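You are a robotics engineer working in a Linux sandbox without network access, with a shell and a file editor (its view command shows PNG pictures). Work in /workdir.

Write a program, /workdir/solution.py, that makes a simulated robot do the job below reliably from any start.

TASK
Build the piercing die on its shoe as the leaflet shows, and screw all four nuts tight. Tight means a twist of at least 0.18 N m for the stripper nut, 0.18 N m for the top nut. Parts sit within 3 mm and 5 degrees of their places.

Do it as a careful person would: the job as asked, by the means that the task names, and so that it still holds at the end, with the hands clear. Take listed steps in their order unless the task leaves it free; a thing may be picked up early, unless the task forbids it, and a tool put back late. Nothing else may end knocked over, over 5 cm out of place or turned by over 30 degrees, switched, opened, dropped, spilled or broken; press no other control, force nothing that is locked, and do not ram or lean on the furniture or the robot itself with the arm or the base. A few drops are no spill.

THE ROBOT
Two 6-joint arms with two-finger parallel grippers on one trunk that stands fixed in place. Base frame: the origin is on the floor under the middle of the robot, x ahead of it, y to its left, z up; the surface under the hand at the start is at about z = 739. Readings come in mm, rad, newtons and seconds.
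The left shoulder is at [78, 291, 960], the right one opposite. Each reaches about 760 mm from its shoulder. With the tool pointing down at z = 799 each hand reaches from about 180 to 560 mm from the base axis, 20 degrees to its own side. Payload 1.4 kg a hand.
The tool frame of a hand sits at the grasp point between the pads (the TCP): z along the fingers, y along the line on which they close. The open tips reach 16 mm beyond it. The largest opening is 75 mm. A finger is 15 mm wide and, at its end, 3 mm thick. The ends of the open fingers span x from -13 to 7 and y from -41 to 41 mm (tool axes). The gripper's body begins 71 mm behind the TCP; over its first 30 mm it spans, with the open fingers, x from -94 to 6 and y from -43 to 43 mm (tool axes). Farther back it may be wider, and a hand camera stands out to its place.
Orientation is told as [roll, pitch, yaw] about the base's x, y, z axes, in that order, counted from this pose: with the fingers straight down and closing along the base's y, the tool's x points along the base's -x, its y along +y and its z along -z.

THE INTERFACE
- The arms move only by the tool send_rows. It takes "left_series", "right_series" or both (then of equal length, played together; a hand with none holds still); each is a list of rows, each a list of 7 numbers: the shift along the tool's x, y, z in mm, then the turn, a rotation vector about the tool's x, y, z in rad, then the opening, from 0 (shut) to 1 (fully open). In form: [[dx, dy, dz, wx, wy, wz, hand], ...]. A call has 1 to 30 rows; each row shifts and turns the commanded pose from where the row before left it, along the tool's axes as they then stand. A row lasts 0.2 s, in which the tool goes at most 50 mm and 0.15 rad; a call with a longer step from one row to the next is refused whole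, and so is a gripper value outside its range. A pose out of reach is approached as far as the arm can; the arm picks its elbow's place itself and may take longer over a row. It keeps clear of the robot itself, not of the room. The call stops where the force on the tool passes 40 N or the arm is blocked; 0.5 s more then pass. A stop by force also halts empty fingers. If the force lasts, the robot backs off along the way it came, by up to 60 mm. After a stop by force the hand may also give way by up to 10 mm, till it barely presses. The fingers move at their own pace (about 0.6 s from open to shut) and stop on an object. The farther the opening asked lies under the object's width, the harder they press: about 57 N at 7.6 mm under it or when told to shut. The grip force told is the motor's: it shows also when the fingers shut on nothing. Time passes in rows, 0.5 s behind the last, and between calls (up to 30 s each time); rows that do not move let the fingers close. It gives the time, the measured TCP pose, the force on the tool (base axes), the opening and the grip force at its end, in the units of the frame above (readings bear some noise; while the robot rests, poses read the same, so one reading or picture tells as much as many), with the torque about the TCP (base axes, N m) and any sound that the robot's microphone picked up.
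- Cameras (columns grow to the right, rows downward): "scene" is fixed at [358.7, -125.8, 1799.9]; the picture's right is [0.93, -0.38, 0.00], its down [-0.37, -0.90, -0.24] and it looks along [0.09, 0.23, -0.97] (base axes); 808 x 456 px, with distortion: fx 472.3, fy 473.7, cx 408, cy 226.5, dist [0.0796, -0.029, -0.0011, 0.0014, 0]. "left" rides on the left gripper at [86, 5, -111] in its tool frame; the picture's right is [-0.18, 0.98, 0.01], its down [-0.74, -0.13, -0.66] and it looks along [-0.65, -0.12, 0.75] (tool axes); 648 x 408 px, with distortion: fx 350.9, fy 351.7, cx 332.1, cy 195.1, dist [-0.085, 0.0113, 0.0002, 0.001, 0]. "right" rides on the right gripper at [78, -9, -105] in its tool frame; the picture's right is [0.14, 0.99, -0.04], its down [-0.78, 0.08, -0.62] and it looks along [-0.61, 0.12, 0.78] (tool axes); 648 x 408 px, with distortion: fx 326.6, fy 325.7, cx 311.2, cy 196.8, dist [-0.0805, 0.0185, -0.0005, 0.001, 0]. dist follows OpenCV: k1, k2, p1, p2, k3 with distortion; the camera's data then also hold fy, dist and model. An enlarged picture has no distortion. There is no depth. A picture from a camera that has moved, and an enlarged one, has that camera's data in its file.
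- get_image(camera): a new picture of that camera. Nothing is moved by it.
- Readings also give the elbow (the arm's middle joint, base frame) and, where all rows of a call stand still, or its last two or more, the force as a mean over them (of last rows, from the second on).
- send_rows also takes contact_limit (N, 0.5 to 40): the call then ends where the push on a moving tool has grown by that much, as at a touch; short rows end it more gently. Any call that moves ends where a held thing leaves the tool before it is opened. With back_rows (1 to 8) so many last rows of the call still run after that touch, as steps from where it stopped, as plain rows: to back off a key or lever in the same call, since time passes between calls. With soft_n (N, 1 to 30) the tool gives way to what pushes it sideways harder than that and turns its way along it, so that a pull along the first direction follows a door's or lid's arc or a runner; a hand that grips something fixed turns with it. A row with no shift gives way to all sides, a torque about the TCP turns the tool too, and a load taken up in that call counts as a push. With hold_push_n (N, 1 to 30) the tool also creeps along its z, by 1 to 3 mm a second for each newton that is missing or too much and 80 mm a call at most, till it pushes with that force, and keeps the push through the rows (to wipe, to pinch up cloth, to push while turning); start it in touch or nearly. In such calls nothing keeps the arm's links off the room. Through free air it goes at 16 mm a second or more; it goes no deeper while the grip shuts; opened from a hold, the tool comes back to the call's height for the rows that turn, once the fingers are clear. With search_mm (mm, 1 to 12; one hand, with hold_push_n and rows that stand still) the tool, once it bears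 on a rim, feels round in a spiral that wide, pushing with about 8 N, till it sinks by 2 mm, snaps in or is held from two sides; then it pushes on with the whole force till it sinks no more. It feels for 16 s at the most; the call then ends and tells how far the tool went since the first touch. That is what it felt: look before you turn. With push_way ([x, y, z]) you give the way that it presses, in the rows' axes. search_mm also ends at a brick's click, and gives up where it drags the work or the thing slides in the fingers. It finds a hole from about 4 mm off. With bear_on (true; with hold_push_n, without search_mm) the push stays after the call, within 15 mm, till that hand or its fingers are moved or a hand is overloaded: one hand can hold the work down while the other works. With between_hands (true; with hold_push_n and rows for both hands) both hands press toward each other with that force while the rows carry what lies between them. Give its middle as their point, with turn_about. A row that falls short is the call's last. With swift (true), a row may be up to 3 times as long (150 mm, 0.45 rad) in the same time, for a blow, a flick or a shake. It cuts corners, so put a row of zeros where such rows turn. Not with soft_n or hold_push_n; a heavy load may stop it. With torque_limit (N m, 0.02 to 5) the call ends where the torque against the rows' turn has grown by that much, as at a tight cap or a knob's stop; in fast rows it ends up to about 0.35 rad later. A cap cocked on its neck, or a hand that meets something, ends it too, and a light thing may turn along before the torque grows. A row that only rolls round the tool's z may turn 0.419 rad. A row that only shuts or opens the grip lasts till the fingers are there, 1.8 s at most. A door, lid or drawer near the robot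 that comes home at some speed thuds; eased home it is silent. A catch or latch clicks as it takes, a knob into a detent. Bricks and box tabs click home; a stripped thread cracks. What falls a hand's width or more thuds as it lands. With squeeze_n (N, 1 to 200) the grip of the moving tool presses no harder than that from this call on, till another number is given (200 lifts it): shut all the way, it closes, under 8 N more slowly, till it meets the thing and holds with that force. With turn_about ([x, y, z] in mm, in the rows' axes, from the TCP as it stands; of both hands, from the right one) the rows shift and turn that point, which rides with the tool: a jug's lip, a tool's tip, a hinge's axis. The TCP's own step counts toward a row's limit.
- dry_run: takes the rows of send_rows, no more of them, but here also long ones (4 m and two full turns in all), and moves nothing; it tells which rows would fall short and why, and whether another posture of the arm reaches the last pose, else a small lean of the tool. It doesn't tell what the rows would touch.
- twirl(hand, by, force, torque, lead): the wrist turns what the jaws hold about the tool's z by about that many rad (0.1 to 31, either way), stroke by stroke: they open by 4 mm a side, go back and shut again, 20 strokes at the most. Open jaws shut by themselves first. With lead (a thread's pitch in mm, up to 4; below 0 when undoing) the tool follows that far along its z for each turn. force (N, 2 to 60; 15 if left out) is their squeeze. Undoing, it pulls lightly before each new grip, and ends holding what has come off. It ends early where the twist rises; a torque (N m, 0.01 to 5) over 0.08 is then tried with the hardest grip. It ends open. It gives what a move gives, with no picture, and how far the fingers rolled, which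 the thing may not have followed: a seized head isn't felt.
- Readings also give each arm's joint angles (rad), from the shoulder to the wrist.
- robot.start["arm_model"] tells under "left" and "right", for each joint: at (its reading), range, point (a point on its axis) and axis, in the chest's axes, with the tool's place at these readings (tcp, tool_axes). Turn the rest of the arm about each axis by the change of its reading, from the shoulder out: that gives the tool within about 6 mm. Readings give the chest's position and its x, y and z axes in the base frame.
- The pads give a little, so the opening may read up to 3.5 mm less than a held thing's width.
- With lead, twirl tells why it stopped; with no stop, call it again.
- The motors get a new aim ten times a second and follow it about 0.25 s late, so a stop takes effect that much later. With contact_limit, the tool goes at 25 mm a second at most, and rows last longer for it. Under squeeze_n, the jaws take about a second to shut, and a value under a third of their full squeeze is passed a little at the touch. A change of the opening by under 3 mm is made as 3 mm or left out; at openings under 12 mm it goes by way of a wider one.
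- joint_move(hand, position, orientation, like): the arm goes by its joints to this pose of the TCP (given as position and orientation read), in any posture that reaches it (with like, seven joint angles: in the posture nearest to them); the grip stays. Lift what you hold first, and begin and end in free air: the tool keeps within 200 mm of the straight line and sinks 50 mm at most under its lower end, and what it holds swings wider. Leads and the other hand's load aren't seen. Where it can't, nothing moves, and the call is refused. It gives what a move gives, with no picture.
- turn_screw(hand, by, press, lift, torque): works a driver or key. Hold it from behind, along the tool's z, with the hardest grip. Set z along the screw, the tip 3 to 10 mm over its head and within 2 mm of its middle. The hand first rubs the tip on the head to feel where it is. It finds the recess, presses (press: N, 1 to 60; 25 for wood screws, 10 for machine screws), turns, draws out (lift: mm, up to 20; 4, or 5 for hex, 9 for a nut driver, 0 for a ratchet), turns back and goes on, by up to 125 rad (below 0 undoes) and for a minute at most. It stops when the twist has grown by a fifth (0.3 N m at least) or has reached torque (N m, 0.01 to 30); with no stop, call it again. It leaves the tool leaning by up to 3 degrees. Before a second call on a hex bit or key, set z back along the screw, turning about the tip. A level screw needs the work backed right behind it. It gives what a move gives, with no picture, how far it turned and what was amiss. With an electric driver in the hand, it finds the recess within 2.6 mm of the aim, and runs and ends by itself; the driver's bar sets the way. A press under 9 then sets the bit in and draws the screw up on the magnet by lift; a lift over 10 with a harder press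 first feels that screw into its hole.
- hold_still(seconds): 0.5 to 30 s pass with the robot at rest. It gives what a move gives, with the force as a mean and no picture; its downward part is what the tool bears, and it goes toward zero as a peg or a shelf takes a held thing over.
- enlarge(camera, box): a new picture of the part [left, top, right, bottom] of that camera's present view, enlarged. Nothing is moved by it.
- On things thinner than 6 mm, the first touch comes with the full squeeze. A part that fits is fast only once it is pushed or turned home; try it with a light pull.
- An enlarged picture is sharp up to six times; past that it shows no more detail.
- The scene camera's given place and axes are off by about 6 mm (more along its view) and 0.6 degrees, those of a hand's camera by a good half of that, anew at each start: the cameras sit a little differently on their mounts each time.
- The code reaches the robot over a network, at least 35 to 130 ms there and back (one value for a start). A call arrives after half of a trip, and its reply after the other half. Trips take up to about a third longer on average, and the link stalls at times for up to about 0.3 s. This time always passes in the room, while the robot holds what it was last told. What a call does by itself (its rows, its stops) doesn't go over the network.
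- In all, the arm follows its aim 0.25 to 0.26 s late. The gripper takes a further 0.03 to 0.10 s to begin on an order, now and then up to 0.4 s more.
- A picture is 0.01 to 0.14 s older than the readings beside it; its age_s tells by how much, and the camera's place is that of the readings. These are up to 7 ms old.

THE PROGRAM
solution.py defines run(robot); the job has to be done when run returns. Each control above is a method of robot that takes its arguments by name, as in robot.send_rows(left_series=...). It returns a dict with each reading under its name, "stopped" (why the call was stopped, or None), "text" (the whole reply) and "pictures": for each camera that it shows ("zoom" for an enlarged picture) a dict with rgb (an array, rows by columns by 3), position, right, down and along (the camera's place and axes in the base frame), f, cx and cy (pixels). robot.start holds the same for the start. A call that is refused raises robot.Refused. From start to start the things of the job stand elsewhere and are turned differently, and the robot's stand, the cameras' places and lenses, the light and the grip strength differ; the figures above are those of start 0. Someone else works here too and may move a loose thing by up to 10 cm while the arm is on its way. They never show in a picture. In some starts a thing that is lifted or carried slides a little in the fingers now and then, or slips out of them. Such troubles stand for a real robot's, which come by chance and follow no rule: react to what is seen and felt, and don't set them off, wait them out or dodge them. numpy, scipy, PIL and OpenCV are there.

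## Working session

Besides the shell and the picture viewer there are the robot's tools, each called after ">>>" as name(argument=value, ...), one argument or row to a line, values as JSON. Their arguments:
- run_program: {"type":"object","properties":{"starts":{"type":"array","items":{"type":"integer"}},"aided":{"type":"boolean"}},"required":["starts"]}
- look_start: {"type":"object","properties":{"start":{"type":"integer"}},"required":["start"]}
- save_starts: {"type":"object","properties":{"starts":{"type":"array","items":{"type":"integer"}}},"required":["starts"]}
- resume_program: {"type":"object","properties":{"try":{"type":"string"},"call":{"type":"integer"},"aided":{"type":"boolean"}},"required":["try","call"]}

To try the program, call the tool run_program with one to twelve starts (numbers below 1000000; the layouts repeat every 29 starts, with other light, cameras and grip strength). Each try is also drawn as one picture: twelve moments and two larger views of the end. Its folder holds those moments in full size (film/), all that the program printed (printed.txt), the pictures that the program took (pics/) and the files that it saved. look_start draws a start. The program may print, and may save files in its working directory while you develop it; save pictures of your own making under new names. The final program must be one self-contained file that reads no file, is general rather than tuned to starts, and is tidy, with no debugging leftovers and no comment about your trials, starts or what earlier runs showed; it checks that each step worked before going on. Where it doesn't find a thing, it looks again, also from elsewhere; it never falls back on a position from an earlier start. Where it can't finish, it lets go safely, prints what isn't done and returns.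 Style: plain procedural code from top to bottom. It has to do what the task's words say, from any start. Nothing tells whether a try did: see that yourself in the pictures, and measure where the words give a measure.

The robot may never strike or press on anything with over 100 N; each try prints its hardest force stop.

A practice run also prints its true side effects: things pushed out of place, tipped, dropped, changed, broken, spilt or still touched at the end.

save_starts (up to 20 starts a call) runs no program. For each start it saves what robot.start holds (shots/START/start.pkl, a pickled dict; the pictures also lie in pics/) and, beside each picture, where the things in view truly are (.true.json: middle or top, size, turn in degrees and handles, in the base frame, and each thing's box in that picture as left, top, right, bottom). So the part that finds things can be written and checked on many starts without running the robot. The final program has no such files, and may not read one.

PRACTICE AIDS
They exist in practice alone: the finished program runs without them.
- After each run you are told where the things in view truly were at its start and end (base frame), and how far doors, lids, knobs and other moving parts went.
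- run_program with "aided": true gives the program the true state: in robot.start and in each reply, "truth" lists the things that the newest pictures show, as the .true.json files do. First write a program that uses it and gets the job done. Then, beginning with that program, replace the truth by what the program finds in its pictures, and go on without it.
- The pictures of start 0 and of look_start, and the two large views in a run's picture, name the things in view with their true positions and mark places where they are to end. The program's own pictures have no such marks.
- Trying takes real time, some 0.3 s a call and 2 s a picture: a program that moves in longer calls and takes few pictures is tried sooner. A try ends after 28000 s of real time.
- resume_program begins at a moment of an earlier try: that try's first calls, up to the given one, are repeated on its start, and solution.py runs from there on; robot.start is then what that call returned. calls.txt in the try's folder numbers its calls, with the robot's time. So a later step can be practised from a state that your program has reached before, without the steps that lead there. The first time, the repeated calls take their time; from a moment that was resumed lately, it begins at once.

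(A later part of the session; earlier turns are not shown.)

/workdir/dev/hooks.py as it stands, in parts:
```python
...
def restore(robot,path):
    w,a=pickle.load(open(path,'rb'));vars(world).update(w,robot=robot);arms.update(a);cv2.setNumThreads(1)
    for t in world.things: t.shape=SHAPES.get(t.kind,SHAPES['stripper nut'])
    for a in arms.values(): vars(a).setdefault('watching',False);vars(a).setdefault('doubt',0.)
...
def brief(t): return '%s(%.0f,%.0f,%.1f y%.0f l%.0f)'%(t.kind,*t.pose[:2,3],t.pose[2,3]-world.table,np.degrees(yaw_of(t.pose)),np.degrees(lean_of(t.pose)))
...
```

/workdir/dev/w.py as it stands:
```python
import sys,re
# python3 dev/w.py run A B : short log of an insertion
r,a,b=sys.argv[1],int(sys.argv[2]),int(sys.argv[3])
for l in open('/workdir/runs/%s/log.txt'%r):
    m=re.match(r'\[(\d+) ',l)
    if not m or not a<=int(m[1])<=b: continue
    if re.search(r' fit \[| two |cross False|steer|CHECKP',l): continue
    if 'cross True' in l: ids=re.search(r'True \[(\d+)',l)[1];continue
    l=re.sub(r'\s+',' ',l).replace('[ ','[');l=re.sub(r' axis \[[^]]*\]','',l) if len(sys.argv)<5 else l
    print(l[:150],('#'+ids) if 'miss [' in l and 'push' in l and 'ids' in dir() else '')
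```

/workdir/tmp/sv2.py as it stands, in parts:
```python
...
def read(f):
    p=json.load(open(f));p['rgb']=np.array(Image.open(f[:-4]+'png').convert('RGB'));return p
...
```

```bash
cd /workdir && cat src/55_survey.py
```

```text
# ---------------------------------------------------------- finding things

PLAN_GRAIN = 1.25


def plan_of(view):
    """The view's edges as seen from straight above, as if all lay on the bench, and the plan's corner."""
    if 'plan' not in view.levels:
        eye = view.pose[:3, 3]
        coarse = 4 * PLAN_GRAIN
        grid = lambda xs, ys: np.stack(np.broadcast_arrays(xs[None, :], ys[:, None], world.table), -1)
        xs, ys = np.arange(100, 900, coarse), np.arange(-700, 700, coarse)
        points = grid(xs, ys)
        seen = length(points - eye) < 2 * (eye[2] - world.table)
        seen[seen] = in_sight(view, points[seen])
        seen[:8, :8] |= not seen.any()
        column, row, width, height = cv2.boundingRect(seen.astype(np.uint8))
        seen = np.kron(cv2.erode(seen.astype(np.uint8), None)[row:row + height, column:column + width], np.ones((4, 4), np.float32))
        corner = np.array([xs[column], ys[row]]) - 1.5 * PLAN_GRAIN
        points = grid(*(start + PLAN_GRAIN * np.arange(4 * count) for start, count in zip(corner, (width, height))))
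        blur = int(np.clip(.6 * PLAN_GRAIN * view.lens[0, 0] / (eye[2] - world.table), 1, 4))
        image = sample(smoothed(view, blur), pixels(view.lens, carry(inverse(view.pose), points)))
        view.levels['plan'] = edge_field(image) * seen[..., None], corner
    return view.levels['plan']


def resting(form, lean):
    """The pose of a shape that stands (0), lies (a quarter turn) or is upside down (a half) on level 0."""
    pose = frame(axes=rotation([0, lean, 0])) @ frame(-form.top * world.scale / 2 * UP)
    return shifted(pose, (form.solids[:, 2].max() * abs(np.sin(lean)) + form.top / 2 * abs(np.cos(lean))) * world.scale * UP)


def peaks(scores, count, apart):
    """Rows and columns of the highest scores that lie some cells apart."""
    found = []
    while len(found) < count and scores.max() > .1:
        row, column = np.unravel_index(scores.argmax(), scores.shape)
        cv2.circle(scores, (int(column), int(row)), apart, 0, -1)
        found.append((row, column))
    return found


def match_face(view, form, lean, level, count):
    """The poses on a level at which the outline of a shape's upper face matches a view best."""
    field, corner = plan_of(view)
    eye, rest = view.pose[:3, 3], resting(form, lean)
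    points, ways = model_edges(form, carry(inverse(rest), 1e4 * UP), .5)
    points, ways = carry(rest, points * world.scale), ways @ rest[:3, :3].T
    face = abs(ways[:, 2]) < .8
    height = np.median(points[face, 2])
    face &= abs(points[:, 2] - height) < 3.5
    zoom = (eye[2] - world.table) / (eye[2] - level - height)
    grain = max(PLAN_GRAIN, zoom * length(points[face, :2]).max() / 20)
    field = cv2.resize(field, None, fx=PLAN_GRAIN / grain, fy=PLAN_GRAIN / grain, interpolation=cv2.INTER_AREA)
    field = np.pad(cv2.GaussianBlur(field, (0, 0), .7), ((21, 21), (21, 21), (0, 0)))
    yaws = [0.] if form.circular and abs(np.sin(lean)) < .1 else np.arange(56 if lean else 28) * np.pi / 28
    scores = []
    for yaw in yaws:
        axes = rotation(yaw * UP)[:2].T
        columns, rows = np.round(points[face] @ axes * zoom / grain + 21).astype(int).T
        template = np.zeros((43, 43, 2), np.float32)
        np.add.at(template, (rows, columns), -doubled(ways[face] @ axes) / face.sum())
        scores.append(cv2.matchTemplate(field, template, cv2.TM_CCORR))
    turns, poses = np.argmax(scores, 0), []
    for row, column in peaks(np.max(scores, 0) * grain / PLAN_GRAIN, count, 8):
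        place = corner + (np.array([column, row]) + .5) * grain - PLAN_GRAIN / 2
        poses.append(upright(np.r_[eye[:2] + (place - eye[:2]) / zoom, level], yaws[turns[row, column]]) @ rest)
    return poses


def match_post(view, form, level, count):
    """The poses on a level at which a tall round shape matches a view best, sought on rings round the camera."""
    field, corner = plan_of(view)
    field = cv2.GaussianBlur(field, (0, 0), 1.2)
    eye = view.pose[:3, 3]
    turns = np.exp(1j * (np.arctan2(view.pose[1, 2], view.pose[0, 2]) + np.arange(-2, 2, .008))).astype(np.complex64)
    radii = np.arange(0, 1.5 * (eye[2] - level), 2.5)
    flat = lambda points: (points[:, 0] + 1j * points[:, 1]) * (eye[2] - world.table) / (eye[2] - points[:, 2])
    scores = []
    for ring, radius in enumerate(radii):
        if ring % 10 == 0:
            points, ways = model_edges(form, np.array([-radius - 12, 0, eye[2] - level]) / world.scale, 6)
        at = points * world.scale + [radius, 0, level]
        places = (np.outer(flat(at), turns) + complex(*(eye[:2] - corner))) / PLAN_GRAIN
        edges = sample(field, np.dstack([places.real, places.imag])).view(np.complex64)[..., 0]
        scores.append(-(np.exp(-2j * np.angle(flat(at + .01 * ways) - flat(at))) @ edges / turns ** 2).real / len(at))
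    places = [radii[row] * turns[column] for row, column in peaks(np.array(scores), count, 7)]
    return [frame([eye[0] + place.real, eye[1] + place.imag, level]) for place in places]


def right_tint(view, thing):
    """Whether a thing is as much redder than green, and greener than blue, as its material."""
    colours = colours_of(view, thing)
    if colours is None:
        return False
    red, green, blue = (colours / view.grey).T
    tint = np.median(np.array([red - green, green - blue]) / (red + green + blue + 20), 1)
    low, high = TINTS[thing.shape.material]
    return np.all((low <= tint) & (tint <= high))


def appraise(view, edges, thing, sway):
    """Fits a proposed thing to a view, and notes how well it agrees (worth) and how large it seems (size)."""
    thing.worth, thing.size = 0, 1
    if not right_tint(view, thing):
        return
    if max(thing.shape.radius, thing.shape.top) > 30:
        thing.pose = at_height(search_picture(edges, thing, 16, grain=1.5), view, thing.pose[2, 3])
    spread, reaches = ([10, 10, 10], (7, 5, 3, 2)) if thing.shape.material == 'red' else ([4, 4, 30 * sway], (4, 2, 1))
    fit = fit_thing([edges], thing, spread + [sway, sway, .06], reaches)
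    if fit.share > .5 and fit.count > 40:
        thing.pose, thing.worth = at_height(fit.pose, view, thing.pose[2, 3]), (fit.share - .45) ** 2 * fit.count
        if thing.shape.material == 'brass':
            free = fit_thing([edges], thing, [30, 30, 30, .01, .01, .02], (1.5, 1))
            thing.size = length(fit.pose[:3, 3] - view.pose[:3, 3]) / length(free.pose[:3, 3] - view.pose[:3, 3])


def at_height(pose, view, height):
    """The pose moved to a height along a view's line of sight."""
    sight = pose[:3, 3] - view.pose[:3, 3]
    return shifted(pose, sight * (height - pose[2, 3]) / sight[2])


def proposals(view, kind, rests, sway=.01):
    """Things of a kind that a view may show in any of the rests (lean and height)."""
    form, found = SHAPES[kind], []
    edges = prepared(view, kind, 1.2 * (view.pose[2, 3] - world.table))
    for lean, height in rests:
        if height + form.top > view.pose[2, 3] - 40:
            continue
        post = form.top > 3 * form.radius and not lean
        for pose in match_post(edges, form, height, 4) if post else match_face(edges, form, lean, height, 8):
            found.append(new_thing(kind, pose))
            appraise(view, edges, found[-1], sway)
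    return [thing for thing in found if thing.worth > .3]


def merged(found):
    """The things of the right size that the proposals amount to, the surest first."""
    things = []
    for thing in sorted(found, key=lambda thing: -thing.worth):
        for other in things:
            shift = middle_of(thing) - middle_of(other)
            if length(shift) < 15 and abs(shift[2]) < 5 and abs(lean_of(thing.pose) - lean_of(other.pose)) < .5:
                other.worth += thing.worth
                other.pose = shifted(other.pose, shift * thing.worth / other.worth)
                other.size += (thing.size - other.size) * thing.worth / other.worth
                break
        else:
            things.append(Record(**vars(thing)))
    return sorted((thing for thing in things if .93 < thing.size < 1.04), key=lambda thing: -thing.worth)


def view_over(place, height=165., tilt=0., arm=None, turn=0.):
    """Takes a hand to where its camera sees a place, with about that tilt and turned by about that much either way."""
    arm = arm or min(arms.values(), key=lambda arm: length(place - SHOULDERS[arm.hand]))
    poses = np.array([upright(place, yaw) for yaw in YAWS])[:, None] @ [viewpoint(arm, np.zeros(3), 0, tilt, height) for tilt in TILTS]
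    ahead = .5 * bearing(arm, place) if place[0] > 330 else -1.3 * np.sign(SHOULDERS[arm.hand][1])
    turns = abs(wrapped(YAWS - (yaw_of(arm.pose) if turn else ahead)))
    costs = pose_costs(arm, poses, 0, 0, obstacles(arm.held)) + 8 * (turns[:, None] - turn) ** 2 + 15 * (TILTS - tilt) ** 2
    park(other_arm(arm))
    if np.isinf(costs).all():
        goal = viewpoint(arm, place, bearing(arm, place), .8, height + 40)
    else:
        goal = poses[np.unravel_index(costs.argmin(), costs.shape)]
    arm.grip = 0.
    travel(arm, goal)
    return arm


def views_over(places, height=165., arm=None):
    """Whole views of places, one after the other. In the corners next to the robot the hand looks both ways."""
    for place in places:
        for turn in (0, 2.5) if place[0] <= 330 and abs(place[1]) > 200 else (0,):
            with suppress(Unfinished):
                yield place, whole_view(view_over(place, height, 0, arm, turn))


def bench_places(shift):
    xs = np.arange(260, 600, 100) + shift
    return [np.array([x, y + shift, world.table]) for row, y in enumerate(range(-400, 401, 160)) for x in xs[::(-1) ** row]]


def places_round(place):
    """Where to look for something that was at a place: there, round it, and then all over the bench."""
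    near = [place] + [place + 130 * way for way in PRISM_FACES[:16:3]]
    return [np.r_[np.clip(spot[:2], [230, -520], [680, 520]), world.table] for spot in near] + bench_places(0)


def move_die(base, pose):
    shoe = pose @ inverse(base.seat)
    for thing in fitted():
        thing.pose = shoe @ thing.seat


def match_die(view, base):
    """Seeks the die in a view by the part that the next one goes on; tells whether it is there."""
    start, fits = base.pose, []
    for error in (-.06, 0, .06):
        for pose in match_face(view, base.shape, 0, start[2, 3] + error * (view.pose[2, 3] - start[2, 3]), 3):
            move_die(base, upright(pose[:3, 3], yaw_of(start) + wrapped(yaw_of(pose) - yaw_of(start), np.pi)))
            fits.append(fit_thing([view], base, [20, 20, 20, .05, .05, .06], (8, 4, 2, 1)))
    best = max((fit for fit in fits if fit.count > 100), key=lambda fit: (fit.share - .5) * fit.count, default=None)
    seen = best is not None and best.share > .56
    move_die(base, level(at_height(best.pose, view, start[2, 3])) if seen else start)
    return seen


def find_die(base, arm=None):
    if not any(match_die(view, base) for _, view in views_over(places_round(base.pose[:3, 3]), 200, arm)):
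        raise Unfinished('the %s is not to be seen' % base.kind)


def shoe_in_scene():
    """Seeks the shoe with the scene camera; tells whether it shows."""
    scene = make_view(world.robot.start['pictures']['scene'])
    places = pixels(scene.lens, carry(inverse(scene.pose), [(x, y, world.table) for x in (200, 680) for y in (-280, 300)]))
    box = np.clip(np.r_[places.min(0), places.max(0)], 0, scene.rgb.shape[1::-1] * 2).astype(int)
    return match_die(make_view(world.robot.enlarge(camera='scene', box=box.tolist())['pictures']['zoom']), world.shoe)


def get_bearings():
    """Finds the shoe and calibrates both arms on it, anew if it has been moved meanwhile."""
    for attempt in range(3):
        for arm in arms.values():
            park(arm)
        if attempt == 2 or not shoe_in_scene():
            find_die(world.shoe)
        before, world.sightings = world.shoe.pose, []
        if all(calibrate(arm) for arm in arms.values()):
            measured, world.shoe.pose = world.shoe.pose, before
            if attempt == 2 or not shoe_in_scene() or length(difference(before, world.shoe.pose)[:2]) < 8:
                world.shoe.pose = measured
                return
    raise Unfinished('the cameras on the hands do not make out the shoe')


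def lacking(kind):
    return next(len(step.places) for step in STEPS if step.kind == kind) - len(loose(kind) + fitted(kind))


def level_under(place):
    """The height of the highest known thing at a place, else that of the bench."""
    covers = [cover_of(thing) for thing in world.things]
    return max([world.table] + [pose[2, 3] + solids[0, 6] for pose, solids in covers if beside(carry(inverse(pose), place), solids[0]) < 2])


def take_note(kind, thing):
    """Enters a thing in the list; a rack is entered together with the parts in it, the stripper plate with its stand."""
    if kind in RACKS:
        world.things += [new_thing(kind, thing.pose @ frame([x, 0, PERCHES[kind] * world.scale])) for x in solids_of(thing)[1:3, 0]]
        thing = new_thing('rack', thing.pose)
    elif kind in PERCHES:
        world.things.append(new_thing('stand', shifted(thing.pose, (world.table - thing.pose[2, 3]) * UP)))
    world.things.append(thing)


def survey():
    """Finds the parts in views of the whole bench. Of things that look alike, those of the right size count."""
    found = {step.kind: [] for step in STEPS}
    for shift in (0, 55):
        world.things = [world.shoe]
        for _, view in views_over(bench_places(shift)):
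            for kind in found:
                perch = 0 if kind in RACKS else PERCHES.get(kind, 0)
                found[kind] += proposals(view, RACKS.get(kind, kind), [(0, world.table + perch * world.scale)])
        entries = [(kind, thing) for kind in found for thing in merged(found[kind])]
        for kind, thing in sorted(entries, key=lambda entry: max(entry[1].size - .98, 0) / .012 - np.log(entry[1].worth)):
            thing.pose = level(thing.pose)
            if thing.worth > 8 and all(level_under(thing.pose[:3, 3] + 7 * way) == world.table for way in PRISM_FACES[::4]):
                if lacking(kind):
                    take_note(kind, thing)
                elif kind.endswith('nut'):
                    thing.kind = 'stranger'
                    world.things.append(thing)
        if not any(lacking(step.kind) for step in STEPS):
            break
    places = [thing.pose[:3, 3] for thing in world.things if thing.kind != 'stranger']
    world.bench = (places @ PRISM_FACES[:16].T).max(0)


def off_colour(view):
    """How much, from 0 to 1, each pixel's colour differs from the bench's; shadows don't count."""
    if 'off' not in view.levels:
        hues = np.log(smoothed(view, 2) + 6)
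        hues -= hues.mean(2, keepdims=True)
        bench = np.array([(x, y, world.table) for x in range(200, 720, 8) for y in range(-560, 560, 8)])
        bench = bench[in_sight(view, bench, world.things) & (off_bench(bench) < 40)]
        usual = np.median(sample(hues, pixels(view.lens, carry(inverse(view.pose), bench))[None])[0], 0) if len(bench) else hues
        view.levels['off'] = np.clip((length(hues - usual) - .03) / .07, 0, 1)
    return view.levels['off']


def match_patch(view, thing, reach, turns):
    """Shifts and turns a thing on the bench till it covers a patch of another colour best; gives how well, up to 1."""
    eye, middle = view.pose[:3, 3], middle_of(thing)
    zoom = (eye[2] - world.table) / (eye[2] - middle[2])
    half = int(zoom * (thing.shape.top / 2 + 2 * thing.shape.radius) + 6 + reach)
    grid = eye + zoom * (middle - eye) + np.mgrid[-half:half + 1, -half:half + 1, :1].reshape(3, -1).T
    grid, seen = grid.reshape(2 * half + 1, -1, 3), in_sight(view, grid).reshape(2 * half + 1, -1)
    field = (sample(off_colour(view), pixels(view.lens, carry(inverse(view.pose), grid))) - .4) * seen
    grid, best = grid[reach:-reach, reach:-reach], -1
    for yaws in (turns, (-.1, -.05, .05, .1), (-.02, .02)):
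        for pose in [turned(thing.pose, yaw * UP, middle_of(thing)) for yaw in yaws]:
            back = inverse(pose)
            inside = hidden(carry(back, grid).reshape(-1, 3), carry(back, eye), [solid_hull(solid, 0) for solid in solids_of(thing)])
            inside = inside.reshape(grid.shape[:2]).astype(np.float32)
            ring = cv2.dilate(inside, np.ones((7, 7))) - inside
            scores = cv2.matchTemplate(field, inside / (inside.sum() + 1) - ring / (ring.sum() + 1), cv2.TM_CCORR)
            if scores.max() > best:
                shift = np.array(np.unravel_index(scores.argmax(), scores.shape)) - reach
                best, thing.pose = scores.max(), shifted(pose, np.r_[shift / zoom, 0])
    return best


def fallen(view, kind):
    """Things of a kind that may lie on their side on the bench, where a view shows unknown patches of about their size."""
    form, eye, found = SHAPES[kind], view.pose[:3, 3], []
    _, _, patches, centres = cv2.connectedComponentsWithStats((off_colour(view) > .6).astype(np.uint8))
    for area, centre in zip(patches[1:, 4], centres[1:]):
        thing = new_thing(kind, resting(form, np.pi / 2))
        ray = view.pose[:3, :3] @ inverse(view.lens) @ np.r_[centre, 1]
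        depth = (world.table + middle_of(thing)[2] - eye[2]) / min(ray[2], -.01)
        middle, size = eye + depth * ray, area * (depth / view.lens[0, 0]) ** 2 / (2 * form.radius * form.top)
        if ray[2] < -.5 and .2 < size < 2 and off_bench(middle) < 60 and in_sight(view, middle[None], world.things)[0]:
            thing.pose = shifted(thing.pose, middle - middle_of(thing))
            thing.worth, thing.size = 60 * (match_patch(view, thing, 10, np.arange(24) * np.pi / 12) - .4), 1
            if thing.worth > 0 and right_tint(view, thing):
                found.append(right_way_round(view, thing))
    return found


def right_way_round(view, thing):
    """Settles what a fallen part's patch leaves open: a punch's head is its dark end, and a short part shows its turn by its edges."""
    ways = [new_thing(thing.kind, turned(thing.pose, yaw * UP, middle_of(thing))) for yaw in YAWS[::3]]
    if thing.kind in RACKS:
        ends = carry(inverse(view.pose), [carry(way.pose, .95 * thing.shape.top * world.scale * UP) for way in ways[::6]])
        thing.pose = ways[6 * sample(smoothed(view, 4), pixels(view.lens, ends)[None])[0].sum(1).argmin()].pose
        return thing
    edges = prepared(view, thing.kind, length(middle_of(thing) - view.pose[:3, 3]))
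    for way in ways:
        appraise(view, edges, way, .01)
    thing.worth /= 10
    return max(ways + [thing], key=lambda way: way.worth)


def lying_about(view, kind, place, lost, sway):
    """Things of a kind, not known yet, that a view shows in any rest on the bench or on the things near a place."""
    form = SHAPES[kind]
    leans = np.array([0, 1, 2])[:3 if kind.endswith('nut') else 2 if form.waist and kind not in RACKS else 1] * np.pi / 2
    perch = world.table + PERCHES.get(kind, 0) * world.scale
    heights = {level_under(place + [x, y, 0]) for x in range(-60, 61, 15) for y in range(-60, 61, 15)} | {world.table, perch}
    heights = {round((height - world.table) / 6): height for height in sorted(heights, reverse=True)}.values()
    found, things = proposals(view, kind, [(lean, height) for lean in leans for height in heights], sway), []
    for thing in merged(found + fallen(view, kind) if form.waist else found):
        middle, foot = middle_of(thing), box_corners(thing)[:, 2].min()
        perched = kind in PERCHES and lean_of(thing.pose) < .2 and abs(foot - perch) < 4
        supported = abs(foot - level_under(middle)) < 6 + 20 * sway or perched and (not lost or length(middle - middle_of(lost)) < 130)
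        hidden_part = len(visible_edges(view, thing, thing.pose, world.things, 3)[0]) < .4 * len(visible_edges(view, thing, thing.pose, [], 3)[0])
        if supported and not hidden_part and all(length(middle - middle_of(other)) > 18 for other in world.things if other.shape is form):
            things.append(thing)
    return things


def settled(thing):
    """The thing, set exactly on the face on which it nearly rests."""
    rest = upright((0, 0, 0), yaw_of(thing.pose)) @ resting(thing.shape, round(2 * lean_of(thing.pose) / np.pi) * np.pi / 2)
    turn = difference(thing.pose, rest)[3:]
    if length(turn) < .1:
        thing.pose = turned(thing.pose, turn, middle_of(thing))
    return thing


def seek(kind, lost):
    """Looks for a part, first where it was lost, and makes sure of it by a close look from another side."""
    best = Record(worth=0)
    for place, view in views_over(places_round(middle_of(lost or world.shoe))):
        with suppress(Unfinished):
            for guess in lying_about(view, kind, place, lost, .01)[:2]:
                middle = middle_of(guess)
                arm = view_over(middle, 60 + top_of(guess) - middle[2], .3, turn=.7)
                for thing in lying_about(look(arm, box_corners(guess, 25)), kind, middle, lost, .1)[:1]:
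                    if thing.worth > best.worth and length(middle_of(thing) - middle) < 20:
                        best = thing
                if best.worth > 4:
                    break
        if best.worth > 4:
            break
    if best.worth < 1.5:
        raise Unfinished('a %s is not to be found' % kind)
    world.things.append(settled(best))
```

```bash
cd /workdir && cat src/50_calib.py; cat dev/ed.py; cat tmp/sv2.py; cat tmp/t5.py; cat tmp/t8.py; nproc; free -g
```

```text
# ------------------------------------------------------------- calibration

JOINT_DOUBT = np.array([.025, .015, .02, .06, .03, .03])
MOUNT_DOUBT = np.array([3.5, 3.5, 3.5, .005, .005, .005])


def start_up(robot):
    cv2.setNumThreads(1)
    vars(world).update(robot=robot, scale=1., table=739., sightings=[], bench=np.full(16, 1e3), chance=np.random.default_rng(0), variety=0.)
    world.shoe = new_thing('shoe', frame([450, 0, world.table]))
    world.shoe.seat = frame()
    world.things = [world.shoe]
    for hand in HANDS:
        arms[hand] = Record(hand=hand, offset=np.zeros(6), mount_error=np.zeros(6), held=None, grip=FULL_OPENING, fingers=None, tare=0.,
                            greys=[np.ones(3)], watching=False, doubt=0.)
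    take_readings(robot.start)
    for hand, arm in arms.items():
        picture = robot.start['pictures'][hand]
        view = make_view(picture)
        arm.command = arm.reading
        arm.aim, arm.lens, arm.distortion, arm.picture_size = arm.pose, view.lens, picture['dist'], view.rgb.shape[:2]
        arm.mount = arm.told_mount = inverse(arm.reading) @ view.pose


def other_arm(arm):
    return arms[HANDS[arm.hand == 'left']]


def bearing(arm, place):
    return np.arctan2(*(place - SHOULDERS[arm.hand])[1::-1])


def viewpoint(arm, place, yaw, tilt, height):
    """The tool's pose, so high over a place, from which its camera sees the place clear of the fingers."""
    axes = tool_axes(yaw, tilt)
    window = np.array([40., 0., 16.])
    sight = axes @ (window - arm.mount[:3, 3])
    return frame(place - axes @ window + sight * (height + (axes @ window)[2]) / sight[2], axes)


def park(arm):
    side = np.sign(SHOULDERS[arm.hand][1])
    arm.grip = 0. if arm.held else FULL_OPENING
    goal = frame([270, 430 * side, world.table + 230], tool_axes(.5 * side, .15))
    if length(difference(arm.aim, goal)[:3]) > 30:
        travel(arm, goal)


def solve_calibration():
    """Fits both arms' joint offsets and camera mounts, the shoe's pose and the parts' size to all sightings of the shoe."""
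    shoe = world.shoe
    doubt = np.r_[JOINT_DOUBT, MOUNT_DOUBT, JOINT_DOUBT, MOUNT_DOUBT, 30, 30, 10, .3, .05]
    for _ in range(6):
        values = np.concatenate([np.r_[arm.offset, arm.mount_error] for arm in arms.values()] + [[0, 0, world.table - 739, 0, world.scale - 1]])
        matrix, vector = np.diag(1 / doubt ** 2), -values / doubt ** 2
        for hand, joints, seen in world.sightings:
            arm, first = arms[hand], 12 * HANDS.index(hand)
            tool, rates = kinematics(hand, joints + arm.offset)
            camera = tool @ arm.mount
            found = camera @ frame(seen[:3, 3] * world.scale, seen[:3, :3])
            jacobian = np.zeros((6, 29))
            jacobian[:, first:first + 6] = rates
            jacobian[:3, first:first + 6] += np.cross(rates[3:].T, found[:3, 3] - tool[:3, 3]).T
            jacobian[:3, first + 6:first + 9] = jacobian[3:, first + 9:first + 12] = tool[:3, :3]
            jacobian[:3, first + 9:first + 12] = np.cross(tool[:3, :3].T, found[:3, 3] - camera[:3, 3]).T
            jacobian[[0, 1, 2, 5], [24, 25, 26, 27]] = -1
            jacobian[:3, 28] = camera[:3, :3] @ seen[:3, 3]
            noise = np.array([.9, .9, .9, .005, .005, .004])
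            miss = difference(found, shoe.pose) / noise
            jacobian /= noise[:, None]
            trust = 1 / max(1, length(miss) / 5)
            matrix += trust * jacobian.T @ jacobian
            vector += trust * jacobian.T @ miss
        for first, arm in zip((6, 18), arms.values()):
            if arm.fingers:
                lever = arm.mount[:3, :3] @ arm.fingers.place
                jacobian = np.hstack([np.eye(3), np.cross(np.eye(3), lever).T])
                matrix[first:first + 6, first:first + 6] += jacobian.T @ arm.fingers.trust @ jacobian
                vector[first:first + 6] -= jacobian.T @ arm.fingers.trust @ (arm.mount[:3, 3] + lever)
        step = np.linalg.solve(matrix, vector)
        for first, arm in zip((0, 12), arms.values()):
            aim = motor_pose(arm, arm.aim)
            arm.offset = arm.offset + step[first:first + 6]
            arm.mount_error = arm.mount_error + step[first + 6:first + 12]
            arm.mount = stepped(arm.told_mount, arm.mount_error)
            arm.aim, arm.pose = true_pose(arm, aim), true_pose(arm, arm.reading)
        shoe.pose = stepped(shoe.pose, np.r_[step[24:27], 0, 0, step[27]])
        world.table, world.scale = shoe.pose[2, 3], world.scale + step[28]


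def finger_edges(opening):
    """Points on the outline that the camera sees of the fingers, and its directions."""
    points, ways = [], []
    for side in (1, -1):
        back = [(FINGER_BACK, side * (opening / 2 + thick), z) for z, _, thick in FINGER[:4]]
        front = [(x, side * (opening / 2), z) for z, x, _ in FINGER[:4]]
        for line in (np.array(back), np.array(front)):
            for start, end in zip(line, line[1:]):
                points += list(np.linspace(start, end, 14)[1:-1])
                ways += [unit(end - start)] * 12
    return np.array(points), np.array(ways)


def sight_fingers(arm, views):
    """Finds the fingers' outline in views with different backgrounds."""
    for view in views:
        view.pose = inverse(view.hands[0][0]) @ view.pose
    edges_in = lambda view, pose: finger_edges(view.hands[0][1])
    fits = [fit_edges(views, edges_in, frame([0, y, z]), [3, 3, 3, .002, .002, .002], (3, 1.5, .8), frame(), frame())
            for y in (-2, 2) for z in (-3, 3)]
    found = max(fits, key=lambda fit: fit.share)
    if found.share > .35:
        arm.fingers = Record(place=carry(inverse(arm.mount), found.pose[:3, 3]), trust=np.linalg.inv(20 * found.covariance[:3, :3] + .1 * np.eye(3)))
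    return found


def sight_shoe(arm, first):
    """Measures the shoe from where the hand is and adds that to the calibration."""
    shoe = world.shoe
    view = look(arm, box_corners(shoe, 70 if first else 25))
    if first:
        start = search_picture(view, shoe, 80, np.linspace(-.16, .16, 9), (.9, .95, 1, 1.05, 1.1), 2.)
    else:
        start = search_picture(view, shoe, 25, (-.04, 0, .04), (.97, 1, 1.03), 1.5)
    found = fit_thing([view], shoe, [40, 40, 40, .15, .15, .15], (6, 3, 1.5, .8), start)
    if found.share > .45 and found.count > 150:
        seen = inverse(arm.pose @ arm.mount) @ found.pose
        world.sightings.append((arm.hand, joints_of(arm.hand, arm.reading), frame(seen[:3, 3] / world.scale, seen[:3, :3])))
        solve_calibration()
        grey = np.median(colours_of(view, new_thing('shoe', found.pose)), 0) + 1
        arm.greys.append(grey / grey.mean())


def calibrate(arm):
    """Looks at the shoe from many sides, to learn where the hand and its camera truly are; tells whether that worked."""
    stations = [(0, .1, 190), (-.6, -.15, 150), (-1.2, .3, 140), (-1.7, -.1, 180), (-1.6, .15, 130), (-.7, .45, 150),
                (0, -.2, 130), (.1, .5, 130), (.7, .05, 200), (1.2, .4, 150), (1.7, .1, 130), (1.3, -.2, 160), (.5, .2, 130)]
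    count = lambda: sum(hand == arm.hand for hand, _, _ in world.sightings)
    for turn, tilt, height in stations:
        middle = carry(world.shoe.pose, [0, 0, 22])
        goal = within_reach(arm, viewpoint(arm, middle, bearing(arm, middle) + turn, tilt, height))
        balls = body_points(arm)
        goal = within_reach(arm, shifted(goal, max(0, world.table + 138 - min(carry(goal, balls[:, :3])[:, 2] - balls[:, 3])) * UP))
        if clearance(goal[None], balls, [])[0] > 20:
            with suppress(Unfinished):
                travel(arm, goal)
                sight_shoe(arm, count() < 2)
    views = []
    away = np.sign(420 - arm.pose[0, 3])
    for opening, shift in ((FULL_OPENING, 0), (45, 30), (FULL_OPENING, 30)):
        arm.grip = opening
        glide(arm, within_reach(arm, shifted(arm.aim, [away * shift, 0, 0])), rest=4)
        views.append(look(arm, carry(arm.pose, finger_edges(opening + 10)[0] + [0, 0, 6])))
    sight_fingers(arm, views)
    solve_calibration()
    park(arm)
    return count() > 5

def sub(path,old,new,cnt=1):
    path='/workdir/'+path
    s=open(path).read();assert old in s,(path,old);open(path,'w').write(s.replace(old,new,cnt))
def func(path,name,new):
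    """replace top-level def name by new text (or append)"""
    import re
    path='/workdir/'+path;s=open(path).read()
    m=re.search(r'^def %s\(.*?(?=^\S|\Z)'%name,s[:],re.S|re.M)
    if m:
        i=m.start();j=re.search(r'^[^\s)]',s[i+1+s[i:].index('\n'):],re.M);j=len(s) if j is None else i+1+s[i:].index('\n')+j.start()
        s=s[:i]+(new.strip('\n')+('\n\n\n' if j<len(s) else '\n') if new else '')+s[j:]
    else: s=s.rstrip('\n')+'\n\n\n'+new.strip('\n')+'\n'
    open(path,'w').write(s)
SRC='/workdir/src'
exec(open('/workdir/dev/hooks.py').read())
import json,re
D.quiet=1;log=lambda *a:None;D.save=False
def pics_of(d):
    F=sorted((f for f in glob.glob(d+'/pics/*[a-z].json') if 'true' not in f),key=lambda f:int(os.path.basename(f).split('_')[0]))[3:]
    C=[int(l.split()[0]) for l in open(d+'/calls.txt') if l.split()[0].isdigit() and l.split()[3] in('enlarge','get_image')]
    return dict(zip(C,F))
def read(f):
    p=json.load(open(f));p['rgb']=np.array(Image.open(f[:-4]+'png').convert('RGB'));return p
def load(d):
    """survey views of a run"""
    if os.path.exists(d+'/survey.pkl'):
        restore(None,d+'/state_cal.pkl');V=pickle.load(open(d+'/survey.pkl','rb'))['views']
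        for v in V: v.hand=min(HANDS,key=lambda h:abs(arms[h].lens-v.lens).sum())
    else:
        restore(None,d+'/state_survey.pkl');V=[]
        last=int(re.findall(r'CHECKPOINT survey call (\d+)',open(d+'/log.txt').read())[0])
        for c,f in pics_of(d).items():
            h=f.split('_')[-1][:-5]
            if c<=last and h in HANDS:
                p=read(f);a=arms[h];cp=camera_pose(p);cp[:3,:3]=rotation(rotation_vector(cp));a.reading=cp@inverse(a.told_mount);a.pose=true_pose(a,a.reading);a.opening=0
                if not hasattr(a,'greys'): a.greys=[np.ones(3)]
                V.append(make_view(p,a));V[-1].hand=h
    for t in world.things: t.shape=SHAPES.get(t.kind,t.shape)
    for h in HANDS:
        if len(getattr(arms[h],'greys',[]))>1: continue
        G=[colours_of(v,world.shoe) for v in V if v.hand==h];G=[np.median(g,0) for g in G if g is not None and len(g)>100];g=np.median([g/g.mean() for g in G],0)
        for v in V:
            if v.hand==h: v.grey=g
    return V
DIRS=sorted(os.path.dirname(f) for f in glob.glob('/workdir/runs/*/survey.pkl')+glob.glob('/workdir/runs/032*/state_survey.pkl'))
def crop(v,p,r=45,n=160):
    c=carry(inverse(v.pose),p);q=pixels(v.lens,c);h=r*v.lens[0,0]/c[2]
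    M=np.array([[2*h/n,0,q[0]-h],[0,2*h/n,q[1]-h]]);return cv2.warpAffine(v.rgb,M,(n,n),flags=cv2.INTER_CUBIC|cv2.WARP_INVERSE_MAP)
exec(open('/workdir/tmp/sv2.py').read())
restore(None,'/workdir/runs/043_start106/state_7.pkl')
print([brief(t) for t in fitted()])
arm=arms['left'];print(np.degrees(arm.offset))
nut=loose('stripper nut')[0];base=world.shoe
seat=frame(np.array([-36,0,41])*world.scale);nut.pose=shifted(base.pose@seat,6*UP)
plan=best_strokes(nut);print(plan.arm.hand,plan.sweep)
start=shifted(plan.frame,nut.pose[:3,3])
balls=hand_points(arm,23)
for a in np.arange(0,4.7,.2):
    p=turned(start,-a*UP,nut.pose[:3,3]);m=motor_pose(arm,p)
    out=[]
    for q in (p,m):
        c=np.array([clearance(q[None],b[None],[],False)[0] for b in balls if b[3]>0]);b=balls[balls[:,3]>0][c.argmin()]
        out+=[round(c.min(),1),b,carry(q,b[:3]).round()]
    print(round(a,1),tool(p),tool(m),*out,joints_of('left',m).round(2))
exec(open('/workdir/tmp/sv2.py').read())
v=make_view(read('/workdir/runs/043_start23/pics/000_scene.json'))
print(pixels(v.lens,carry(inverse(v.pose),[(160,-450,850),(160,-450,800),(160,450,850),(160,450,800)]))+[808,300-156])
v=make_view(read('/workdir/runs/043_start22/pics/000_scene.json'))
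print(pixels(v.lens,carry(inverse(v.pose),[(160,-450,850),(160,-450,800)]))+[0,300-156])
restore(None,'/workdir/runs/043_start106/state_7.pkl')
lim,free=pickle.load(open('/workdir/tmp/probe.pkl','rb'))
from scipy.optimize import least_squares
def sd(P,X=160,Y=450,Z=850,R=45,H=990):
    q=np.stack([P[...,0]-X,abs(P[...,1])-Y,abs(P[...,2]-Z+25)-25],-1)
    d=length(np.maximum(q,0))+np.minimum(q.max(-1),0)
    q=np.stack([np.hypot(P[...,0]-60,abs(P[...,1])-300)-R,P[...,2]-H],-1)
    return d,length(np.maximum(q,0))+np.minimum(q.max(-1),0)
R=[]
for h,o,p,s in lim:
    b=hand_points(arms[h],o,8);d,e=sd(carry(p,b[:,:3]));d-=b[:,3];e-=b[:,3]
    cam=(b[:,0]>40)
    i=np.where(cam,999,d).argmin();j=np.where(cam,999,e).argmin()
    R.append((round(d[i]),b[i].round(),'sh',round(e[j]),b[j].round(),'cam',round(d[cam].min()),round(e[cam].min()),o,tool(p)))
R.sort(key=lambda r:r[0])
print(np.percentile([r[0] for r in R],[1,5,25,50,75,90]))
for r in R[::14]: print(*r)
print('-----')
B={(h,o):hand_points(arms[h],o,8) for h in HANDS for o in (25.,42.,70.)}
for k,b in B.items():
    b[-4,3]=20;b[-3,3]=14;b[-3,2]=-117
def room(L,**k):
    out=[]
    for h,o,p,*_ in L:
        b=B[h,o];d,e=sd(carry(p,b[:,:3]),**k);out.append(((d-b[:,3]).min(),(e-b[:,3]).min(),np.minimum(d,e).__sub__(b[:,3]).argmin()))
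    return np.array(out)
for k in (dict(Z=860,R=50,H=990),dict(Z=860,R=60,H=1000),dict(Z=860,R=65,H=1010),dict(Z=865,R=60,H=1000)):
    r=room(lim,**k);pl=r[:,0]<r[:,1]
    print(k,'platform',pl.sum(),np.percentile(r[pl,0],[1,10,25,50,75,90,99]),'base',np.percentile(r[~pl,1],[1,10,25,50,75,90,99]))
r=room(lim,Z=860,R=60,H=1000)
for i in np.argsort(-r[:,:2].min(1))[:16]: print(r[i],B[lim[i][:2]][int(r[i,2])],lim[i][:2],tool(lim[i][2]))
2
               total        used        free      shared  buff/cache   available
Mem:               3           0           3           0           0           3
Swap:              0           0           0
```

```bash
cd /workdir; for s in 22 24 90 94 21 25; do echo == $s; grep -E "stroke|tight|FIT .*nut|RAISE" runs/043_start$s/log.txt | awk '{ if ($3=="stroke") printf "%s/%s ", $5, $7; else print "\n" $0}' | cut -c1-600; done
```

```text
== 22

[308 471] FIT stripper nut 36
30/0.050 30/0.020 30/0.030 30/0.050 30/0.060 30/0.080 30/0.040 30/0.040 30/0.020 30/0.220 60/0.320 60/0.280 60/0.250 60/0.250 60/0.250 60/0.260 60/0.250 60/0.260 60/0.240 60/0.300 60/0.340 60/0.360 60/0.330 60/0.330 60/0.350 60/0.420 
[515 771]   tight

[519 774] FIT stripper nut -36
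30/0.040 30/0.030 30/0.050 30/0.050 30/0.040 30/0.060 30/0.040 30/0.030 30/0.050 30/0.170 60/0.280 60/0.390 
[638 972]   tight

[976 1410] FIT top nut -36
30/0.050 30/0.030 30/0.010 30/0.070 30/0.070 30/0.070 30/0.050 30/0.020 30/0.040 30/0.140 30/0.190 60/0.510 
[1094 1621]   tight

[1098 1624] FIT top nut 36
30/0.040 30/0.020 30/0.030 30/0.050 30/0.060 30/0.060 30/0.080 30/0.040 30/0.020 30/0.200 60/0.440 
[1210 1816]   tight
== 24

[384 527] FIT stripper nut 36
30/0.010 30/0.080 30/0.030 30/0.040 30/0.060 30/0.060 30/0.060 30/0.130 60/0.430 
[487 691]   tight

[491 693] FIT stripper nut -36
30/0.050 30/0.050 30/0.030 30/0.090 30/0.070 30/0.040 30/0.030 30/0.250 60/0.220 60/0.260 60/0.270 60/0.280 60/0.250 60/0.210 60/0.280 60/0.300 60/0.360 60/0.320 60/0.290 60/0.340 60/0.320 60/0.330 60/0.310 60/0.280 60/0.330 60/0.320 60/0.280 60/0.310 
[706 985] RAISE screw_down Unfinished the stripper nut does not come tight at screw_down 516

[706 985] FIT stripper nut -36
30/0.150 60/0.280 60/0.300 60/0.330 60/0.250 60/0.270 60/0.270 60/0.260 60/0.240 60/0.250 60/0.230 60/0.260 60/0.280 60/0.270 60/0.250 60/0.300 60/0.270 60/0.320 60/0.290 60/0.330 60/0.270 60/0.330 60/0.380 
[858 1157]   tight

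[1211 1613] FIT top nut -36
30/0.020 30/0.020 30/0.050 30/0.020 30/0.060 30/0.060 30/0.080 30/0.200 60/0.290 60/0.280 60/0.280 60/0.290 60/0.350 60/0.360 60/0.420 
[1350 1825]   tight

[1354 1828] FIT top nut 36
30/0.060 30/0.040 30/0.000 30/0.040 30/0.040 30/0.070 30/0.060 60/0.090 30/0.000 
[1462 2007] RAISE screw_down Unfinished the fingers do not get round the top nut at screw_down 504

[1462 2007] FIT top nut 36

[1467 2014] RAISE fit_part Missing top nut at locate 78

[1472 2026] FIT top nut 36
30/0.230 60/0.330 60/0.280 60/0.310 60/0.320 60/0.280 60/0.280 60/0.280 60/0.270 60/0.260 60/0.290 60/0.270 60/0.280 60/0.260 60/0.310 60/0.340 60/0.350 60/0.350 60/0.390 
[1601 2175]   tight
== 90

[344 524] FIT stripper nut 36
30/0.040 30/0.060 30/0.070 30/0.070 30/0.050 30/0.040 30/0.060 30/0.040 30/0.050 30/0.140 60/0.450 
[461 722]   tight

[465 725] FIT stripper nut -36
30/0.010 30/0.020 30/0.040 30/0.070 30/0.070 30/0.090 30/0.050 30/0.020 30/0.070 30/0.060 30/0.080 30/0.080 30/0.230 60/0.440 
[607 941]   tight

[990 1456] FIT top nut -36
30/0.020 30/0.030 30/0.060 30/0.050 30/0.070 30/0.050 30/0.070 30/0.050 30/0.050 30/0.040 30/0.050 30/0.060 30/0.050 30/0.040 60/0.270 60/0.310 60/0.350 
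[1147 1684]   tight

[1151 1687] FIT top nut 36
30/0.050 30/0.070 30/0.050 30/0.040 30/0.090 30/0.070 30/0.030 30/0.070 30/0.070 30/0.050 30/0.050 30/0.060 30/0.070 30/0.060 30/0.080 30/0.180 60/0.490 
[1386 1984]   tight
== 94

[329 480] FIT stripper nut 36
30/0.010 30/0.060 30/0.050 30/0.040 30/0.050 30/0.040 30/0.080 30/0.050 30/0.080 30/0.060 60/0.040 30/0.210 60/0.260 60/0.320 60/0.360 
[476 709]   tight

[480 712] FIT stripper nut -36

[484 717] RAISE grip_part Missing stripper nut at locate 78

[489 724] FIT stripper nut -36
30/0.080 30/0.050 30/0.040 30/0.040 30/0.060 30/0.030 30/0.030 30/0.080 30/0.100 60/0.070 30/0.030 60/0.080 30/0.200 60/0.270 60/0.310 60/0.340 60/0.350 60/0.370 
[651 976]   tight

[1018 1411] FIT top nut -36
30/0.040 30/0.070 30/0.030 30/0.050 30/0.050 30/0.050 30/0.030 30/0.060 30/0.040 30/0.060 30/0.270 60/0.380 
[1134 1611]   tight

[1138 1614] FIT top nut 36
30/0.030 30/0.060 30/0.050 30/0.090 30/0.040 30/0.090 30/0.030 30/0.040 30/0.020 30/0.030 30/0.070 30/0.040 
[1263 1808] RAISE height_on_axis Missing top nut at height_on_axis 406

[1272 1835] FIT top nut 36

[1275 1840] RAISE fit_part Missing top nut at nut_on_stud 449

[1280 1855] FIT top nut 36
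30/0.060 30/0.030 30/0.150 30/0.230 60/0.480 
[1322 1926]   tight
== 21

[319 491] FIT stripper nut 36
30/0.040 30/0.030 30/0.050 30/0.040 30/0.020 30/0.070 30/0.070 30/0.050 60/0.030 30/0.250 60/0.340 
[431 681]   tight

[435 684] FIT stripper nut -36
30/0.040 30/0.080 30/0.050 30/0.030 30/0.040 30/0.080 30/0.010 30/0.030 60/0.050 30/0.220 60/0.440 
[550 877]   tight

[859 1272] RAISE inspect Unfinished the headed punch does not go home at inspect 427

[895 1324] RAISE grip_part Missing backing plate at locate 78

[933 1378] FIT top nut 36
30/0.060 30/0.040 30/0.080 30/0.070 30/0.070 30/0.030 30/0.060 30/0.060 30/0.180 60/0.450 
[1064 1608]   tight

[1068 1611] FIT top nut -36
30/0.060 30/0.050 30/0.050 30/0.050 30/0.060 30/0.070 30/0.060 30/0.060 30/0.260 60/0.370 
[1195 1823]   tight
== 25

[183 318] RAISE grip_part Missing die button at locate 78

[386 570] FIT stripper nut 36
30/0.090 30/0.060 30/0.070 30/0.060 30/0.030 30/0.070 30/0.070 30/0.090 30/0.220 60/0.430 
[494 749]   tight

[498 752] FIT stripper nut -36
30/0.080 30/0.050 30/0.020 30/0.060 30/0.030 30/0.040 30/0.060 30/0.040 30/0.220 60/0.320 60/0.340 60/0.420 
[620 946]   tight

[919 1345] RAISE inspect Unfinished the headed punch does not go home at inspect 427

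[1057 1523] FIT top nut -36
30/0.040 30/0.050 30/0.030 30/0.030 30/0.070 30/0.090 30/0.090 30/0.070 30/0.150 30/0.220 60/0.550 
[1181 1726]   tight

[1185 1729] FIT top nut 36
30/0.050 30/0.030 30/0.060 30/0.030 30/0.030 30/0.050 30/0.050 30/0.050 30/0.250 60/0.310 60/0.350 
[1295 1916]   tight
```

```bash
cd /workdir && cat > tmp/u1.py <<'E'
exec(open('/workdir/tmp/sv2.py').read())
for s in (22,24,94,25):
    for n in (6,7,8,16,17,18):
        try: restore(None,'/workdir/runs/043_start%d/state_%d.pkl'%(s,n))
        except Exception as e: continue
        print(s,n,brief(world.shoe),round(world.scale,3))
E
python3 tmp/u1.py; python3 dev/w.py 043_start24 590 640 | cut -c1-170; grep -n "" runs/043_start24/calls.txt | sed -n 596,612p | cut -c1-250
```

```text
22 6 shoe(365,-1,0.6 y-51 l0) 0.978
22 7 shoe(364,-2,-0.2 y-51 l0) 0.978
22 8 shoe(364,-1,0.5 y-51 l0) 0.978
22 16 shoe(365,-1,0.9 y-51 l0) 0.978
22 17 shoe(365,-3,-0.3 y-52 l0) 0.978
22 18 shoe(365,-2,-0.4 y-53 l0) 0.978
24 6 shoe(394,-35,1.2 y-11 l0) 0.962
24 7 shoe(395,-36,-0.3 y-11 l0) 0.962
24 8 shoe(394,-37,-0.3 y-11 l0) 0.962
24 16 shoe(397,-37,0.5 y-12 l0) 0.962
24 17 shoe(397,-37,-0.7 y-13 l0) 0.962
24 18 shoe(353,-61,-0.9 y-3 l0) 0.962
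94 6 shoe(405,82,1.2 y-6 l0) 0.955
94 7 shoe(405,85,0.7 y-5 l0) 0.955
94 8 shoe(404,85,-0.4 y-6 l0) 0.955
94 16 shoe(405,84,0.4 y-7 l0) 0.955
94 17 shoe(405,85,-0.3 y-7 l0) 0.955
94 18 shoe(281,73,1.5 y-16 l1) 0.955
25 6 shoe(477,83,1.5 y-79 l0) 1.049
25 7 shoe(477,82,0.4 y-79 l0) 1.049
25 8 shoe(477,82,0.2 y-79 l0) 1.049
25 16 shoe(478,84,1.3 y-79 l0) 1.049
25 17 shoe(478,82,-0.0 y-80 l0) 1.049
25 18 shoe(478,82,-0.4 y-81 l0) 1.049
[592 861] stroke 0.55 60 twist 0.260 F [2.73 1.24 0. ]  
[595 863] height -0.09 296  
[598 867] stroke 0.55 60 twist 0.270 F [2.33 1.23 0.5 ]  
[601 869] height -0.17 297  
[604 874] stroke 0.55 60 twist 0.280 F [0.4 0.11 0.22]  
[607 875] height -0.11 298  
[611 881] stroke 0.55 60 twist 0.250 F [0.96 0.5 0.25]  
[614 883] height 0.3 299  
[617 888] stroke 0.55 60 twist 0.210 F [2.01 0.81 0.22]  
[620 889] height 0.17 300  
[623 894] stroke 0.55 60 twist 0.280 F [2.31 1.11 -1.35]  
[626 896] height -0.26 301  
[629 901] stroke 0.55 60 twist 0.300 F [2.22 0.97 -0.52]  
[632 902] height -0.1 302  
[635 907] stroke 0.55 60 twist 0.360 F [1.36 0.63 0.11]  
[638 909] height -0.54 303  
596:596 863.8 s send_rows
597:597 866.3 s send_rows
598:598 867.1 s send_rows
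599:599 868.9 s send_rows
600:600 868.9 s enlarge
601:601 869.0 s enlarge
602:602 870.0 s send_rows
603:603 872.6 s send_rows
604:604 873.6 s send_rows
605:605 875.3 s send_rows
606:606 875.4 s enlarge
607:607 875.5 s enlarge
608:608 876.5 s send_rows
609:609 877.5 s send_rows
610:610 880.0 s send_rows
611:611 881.0 s send_rows
612:612 882.8 s send_rows
```

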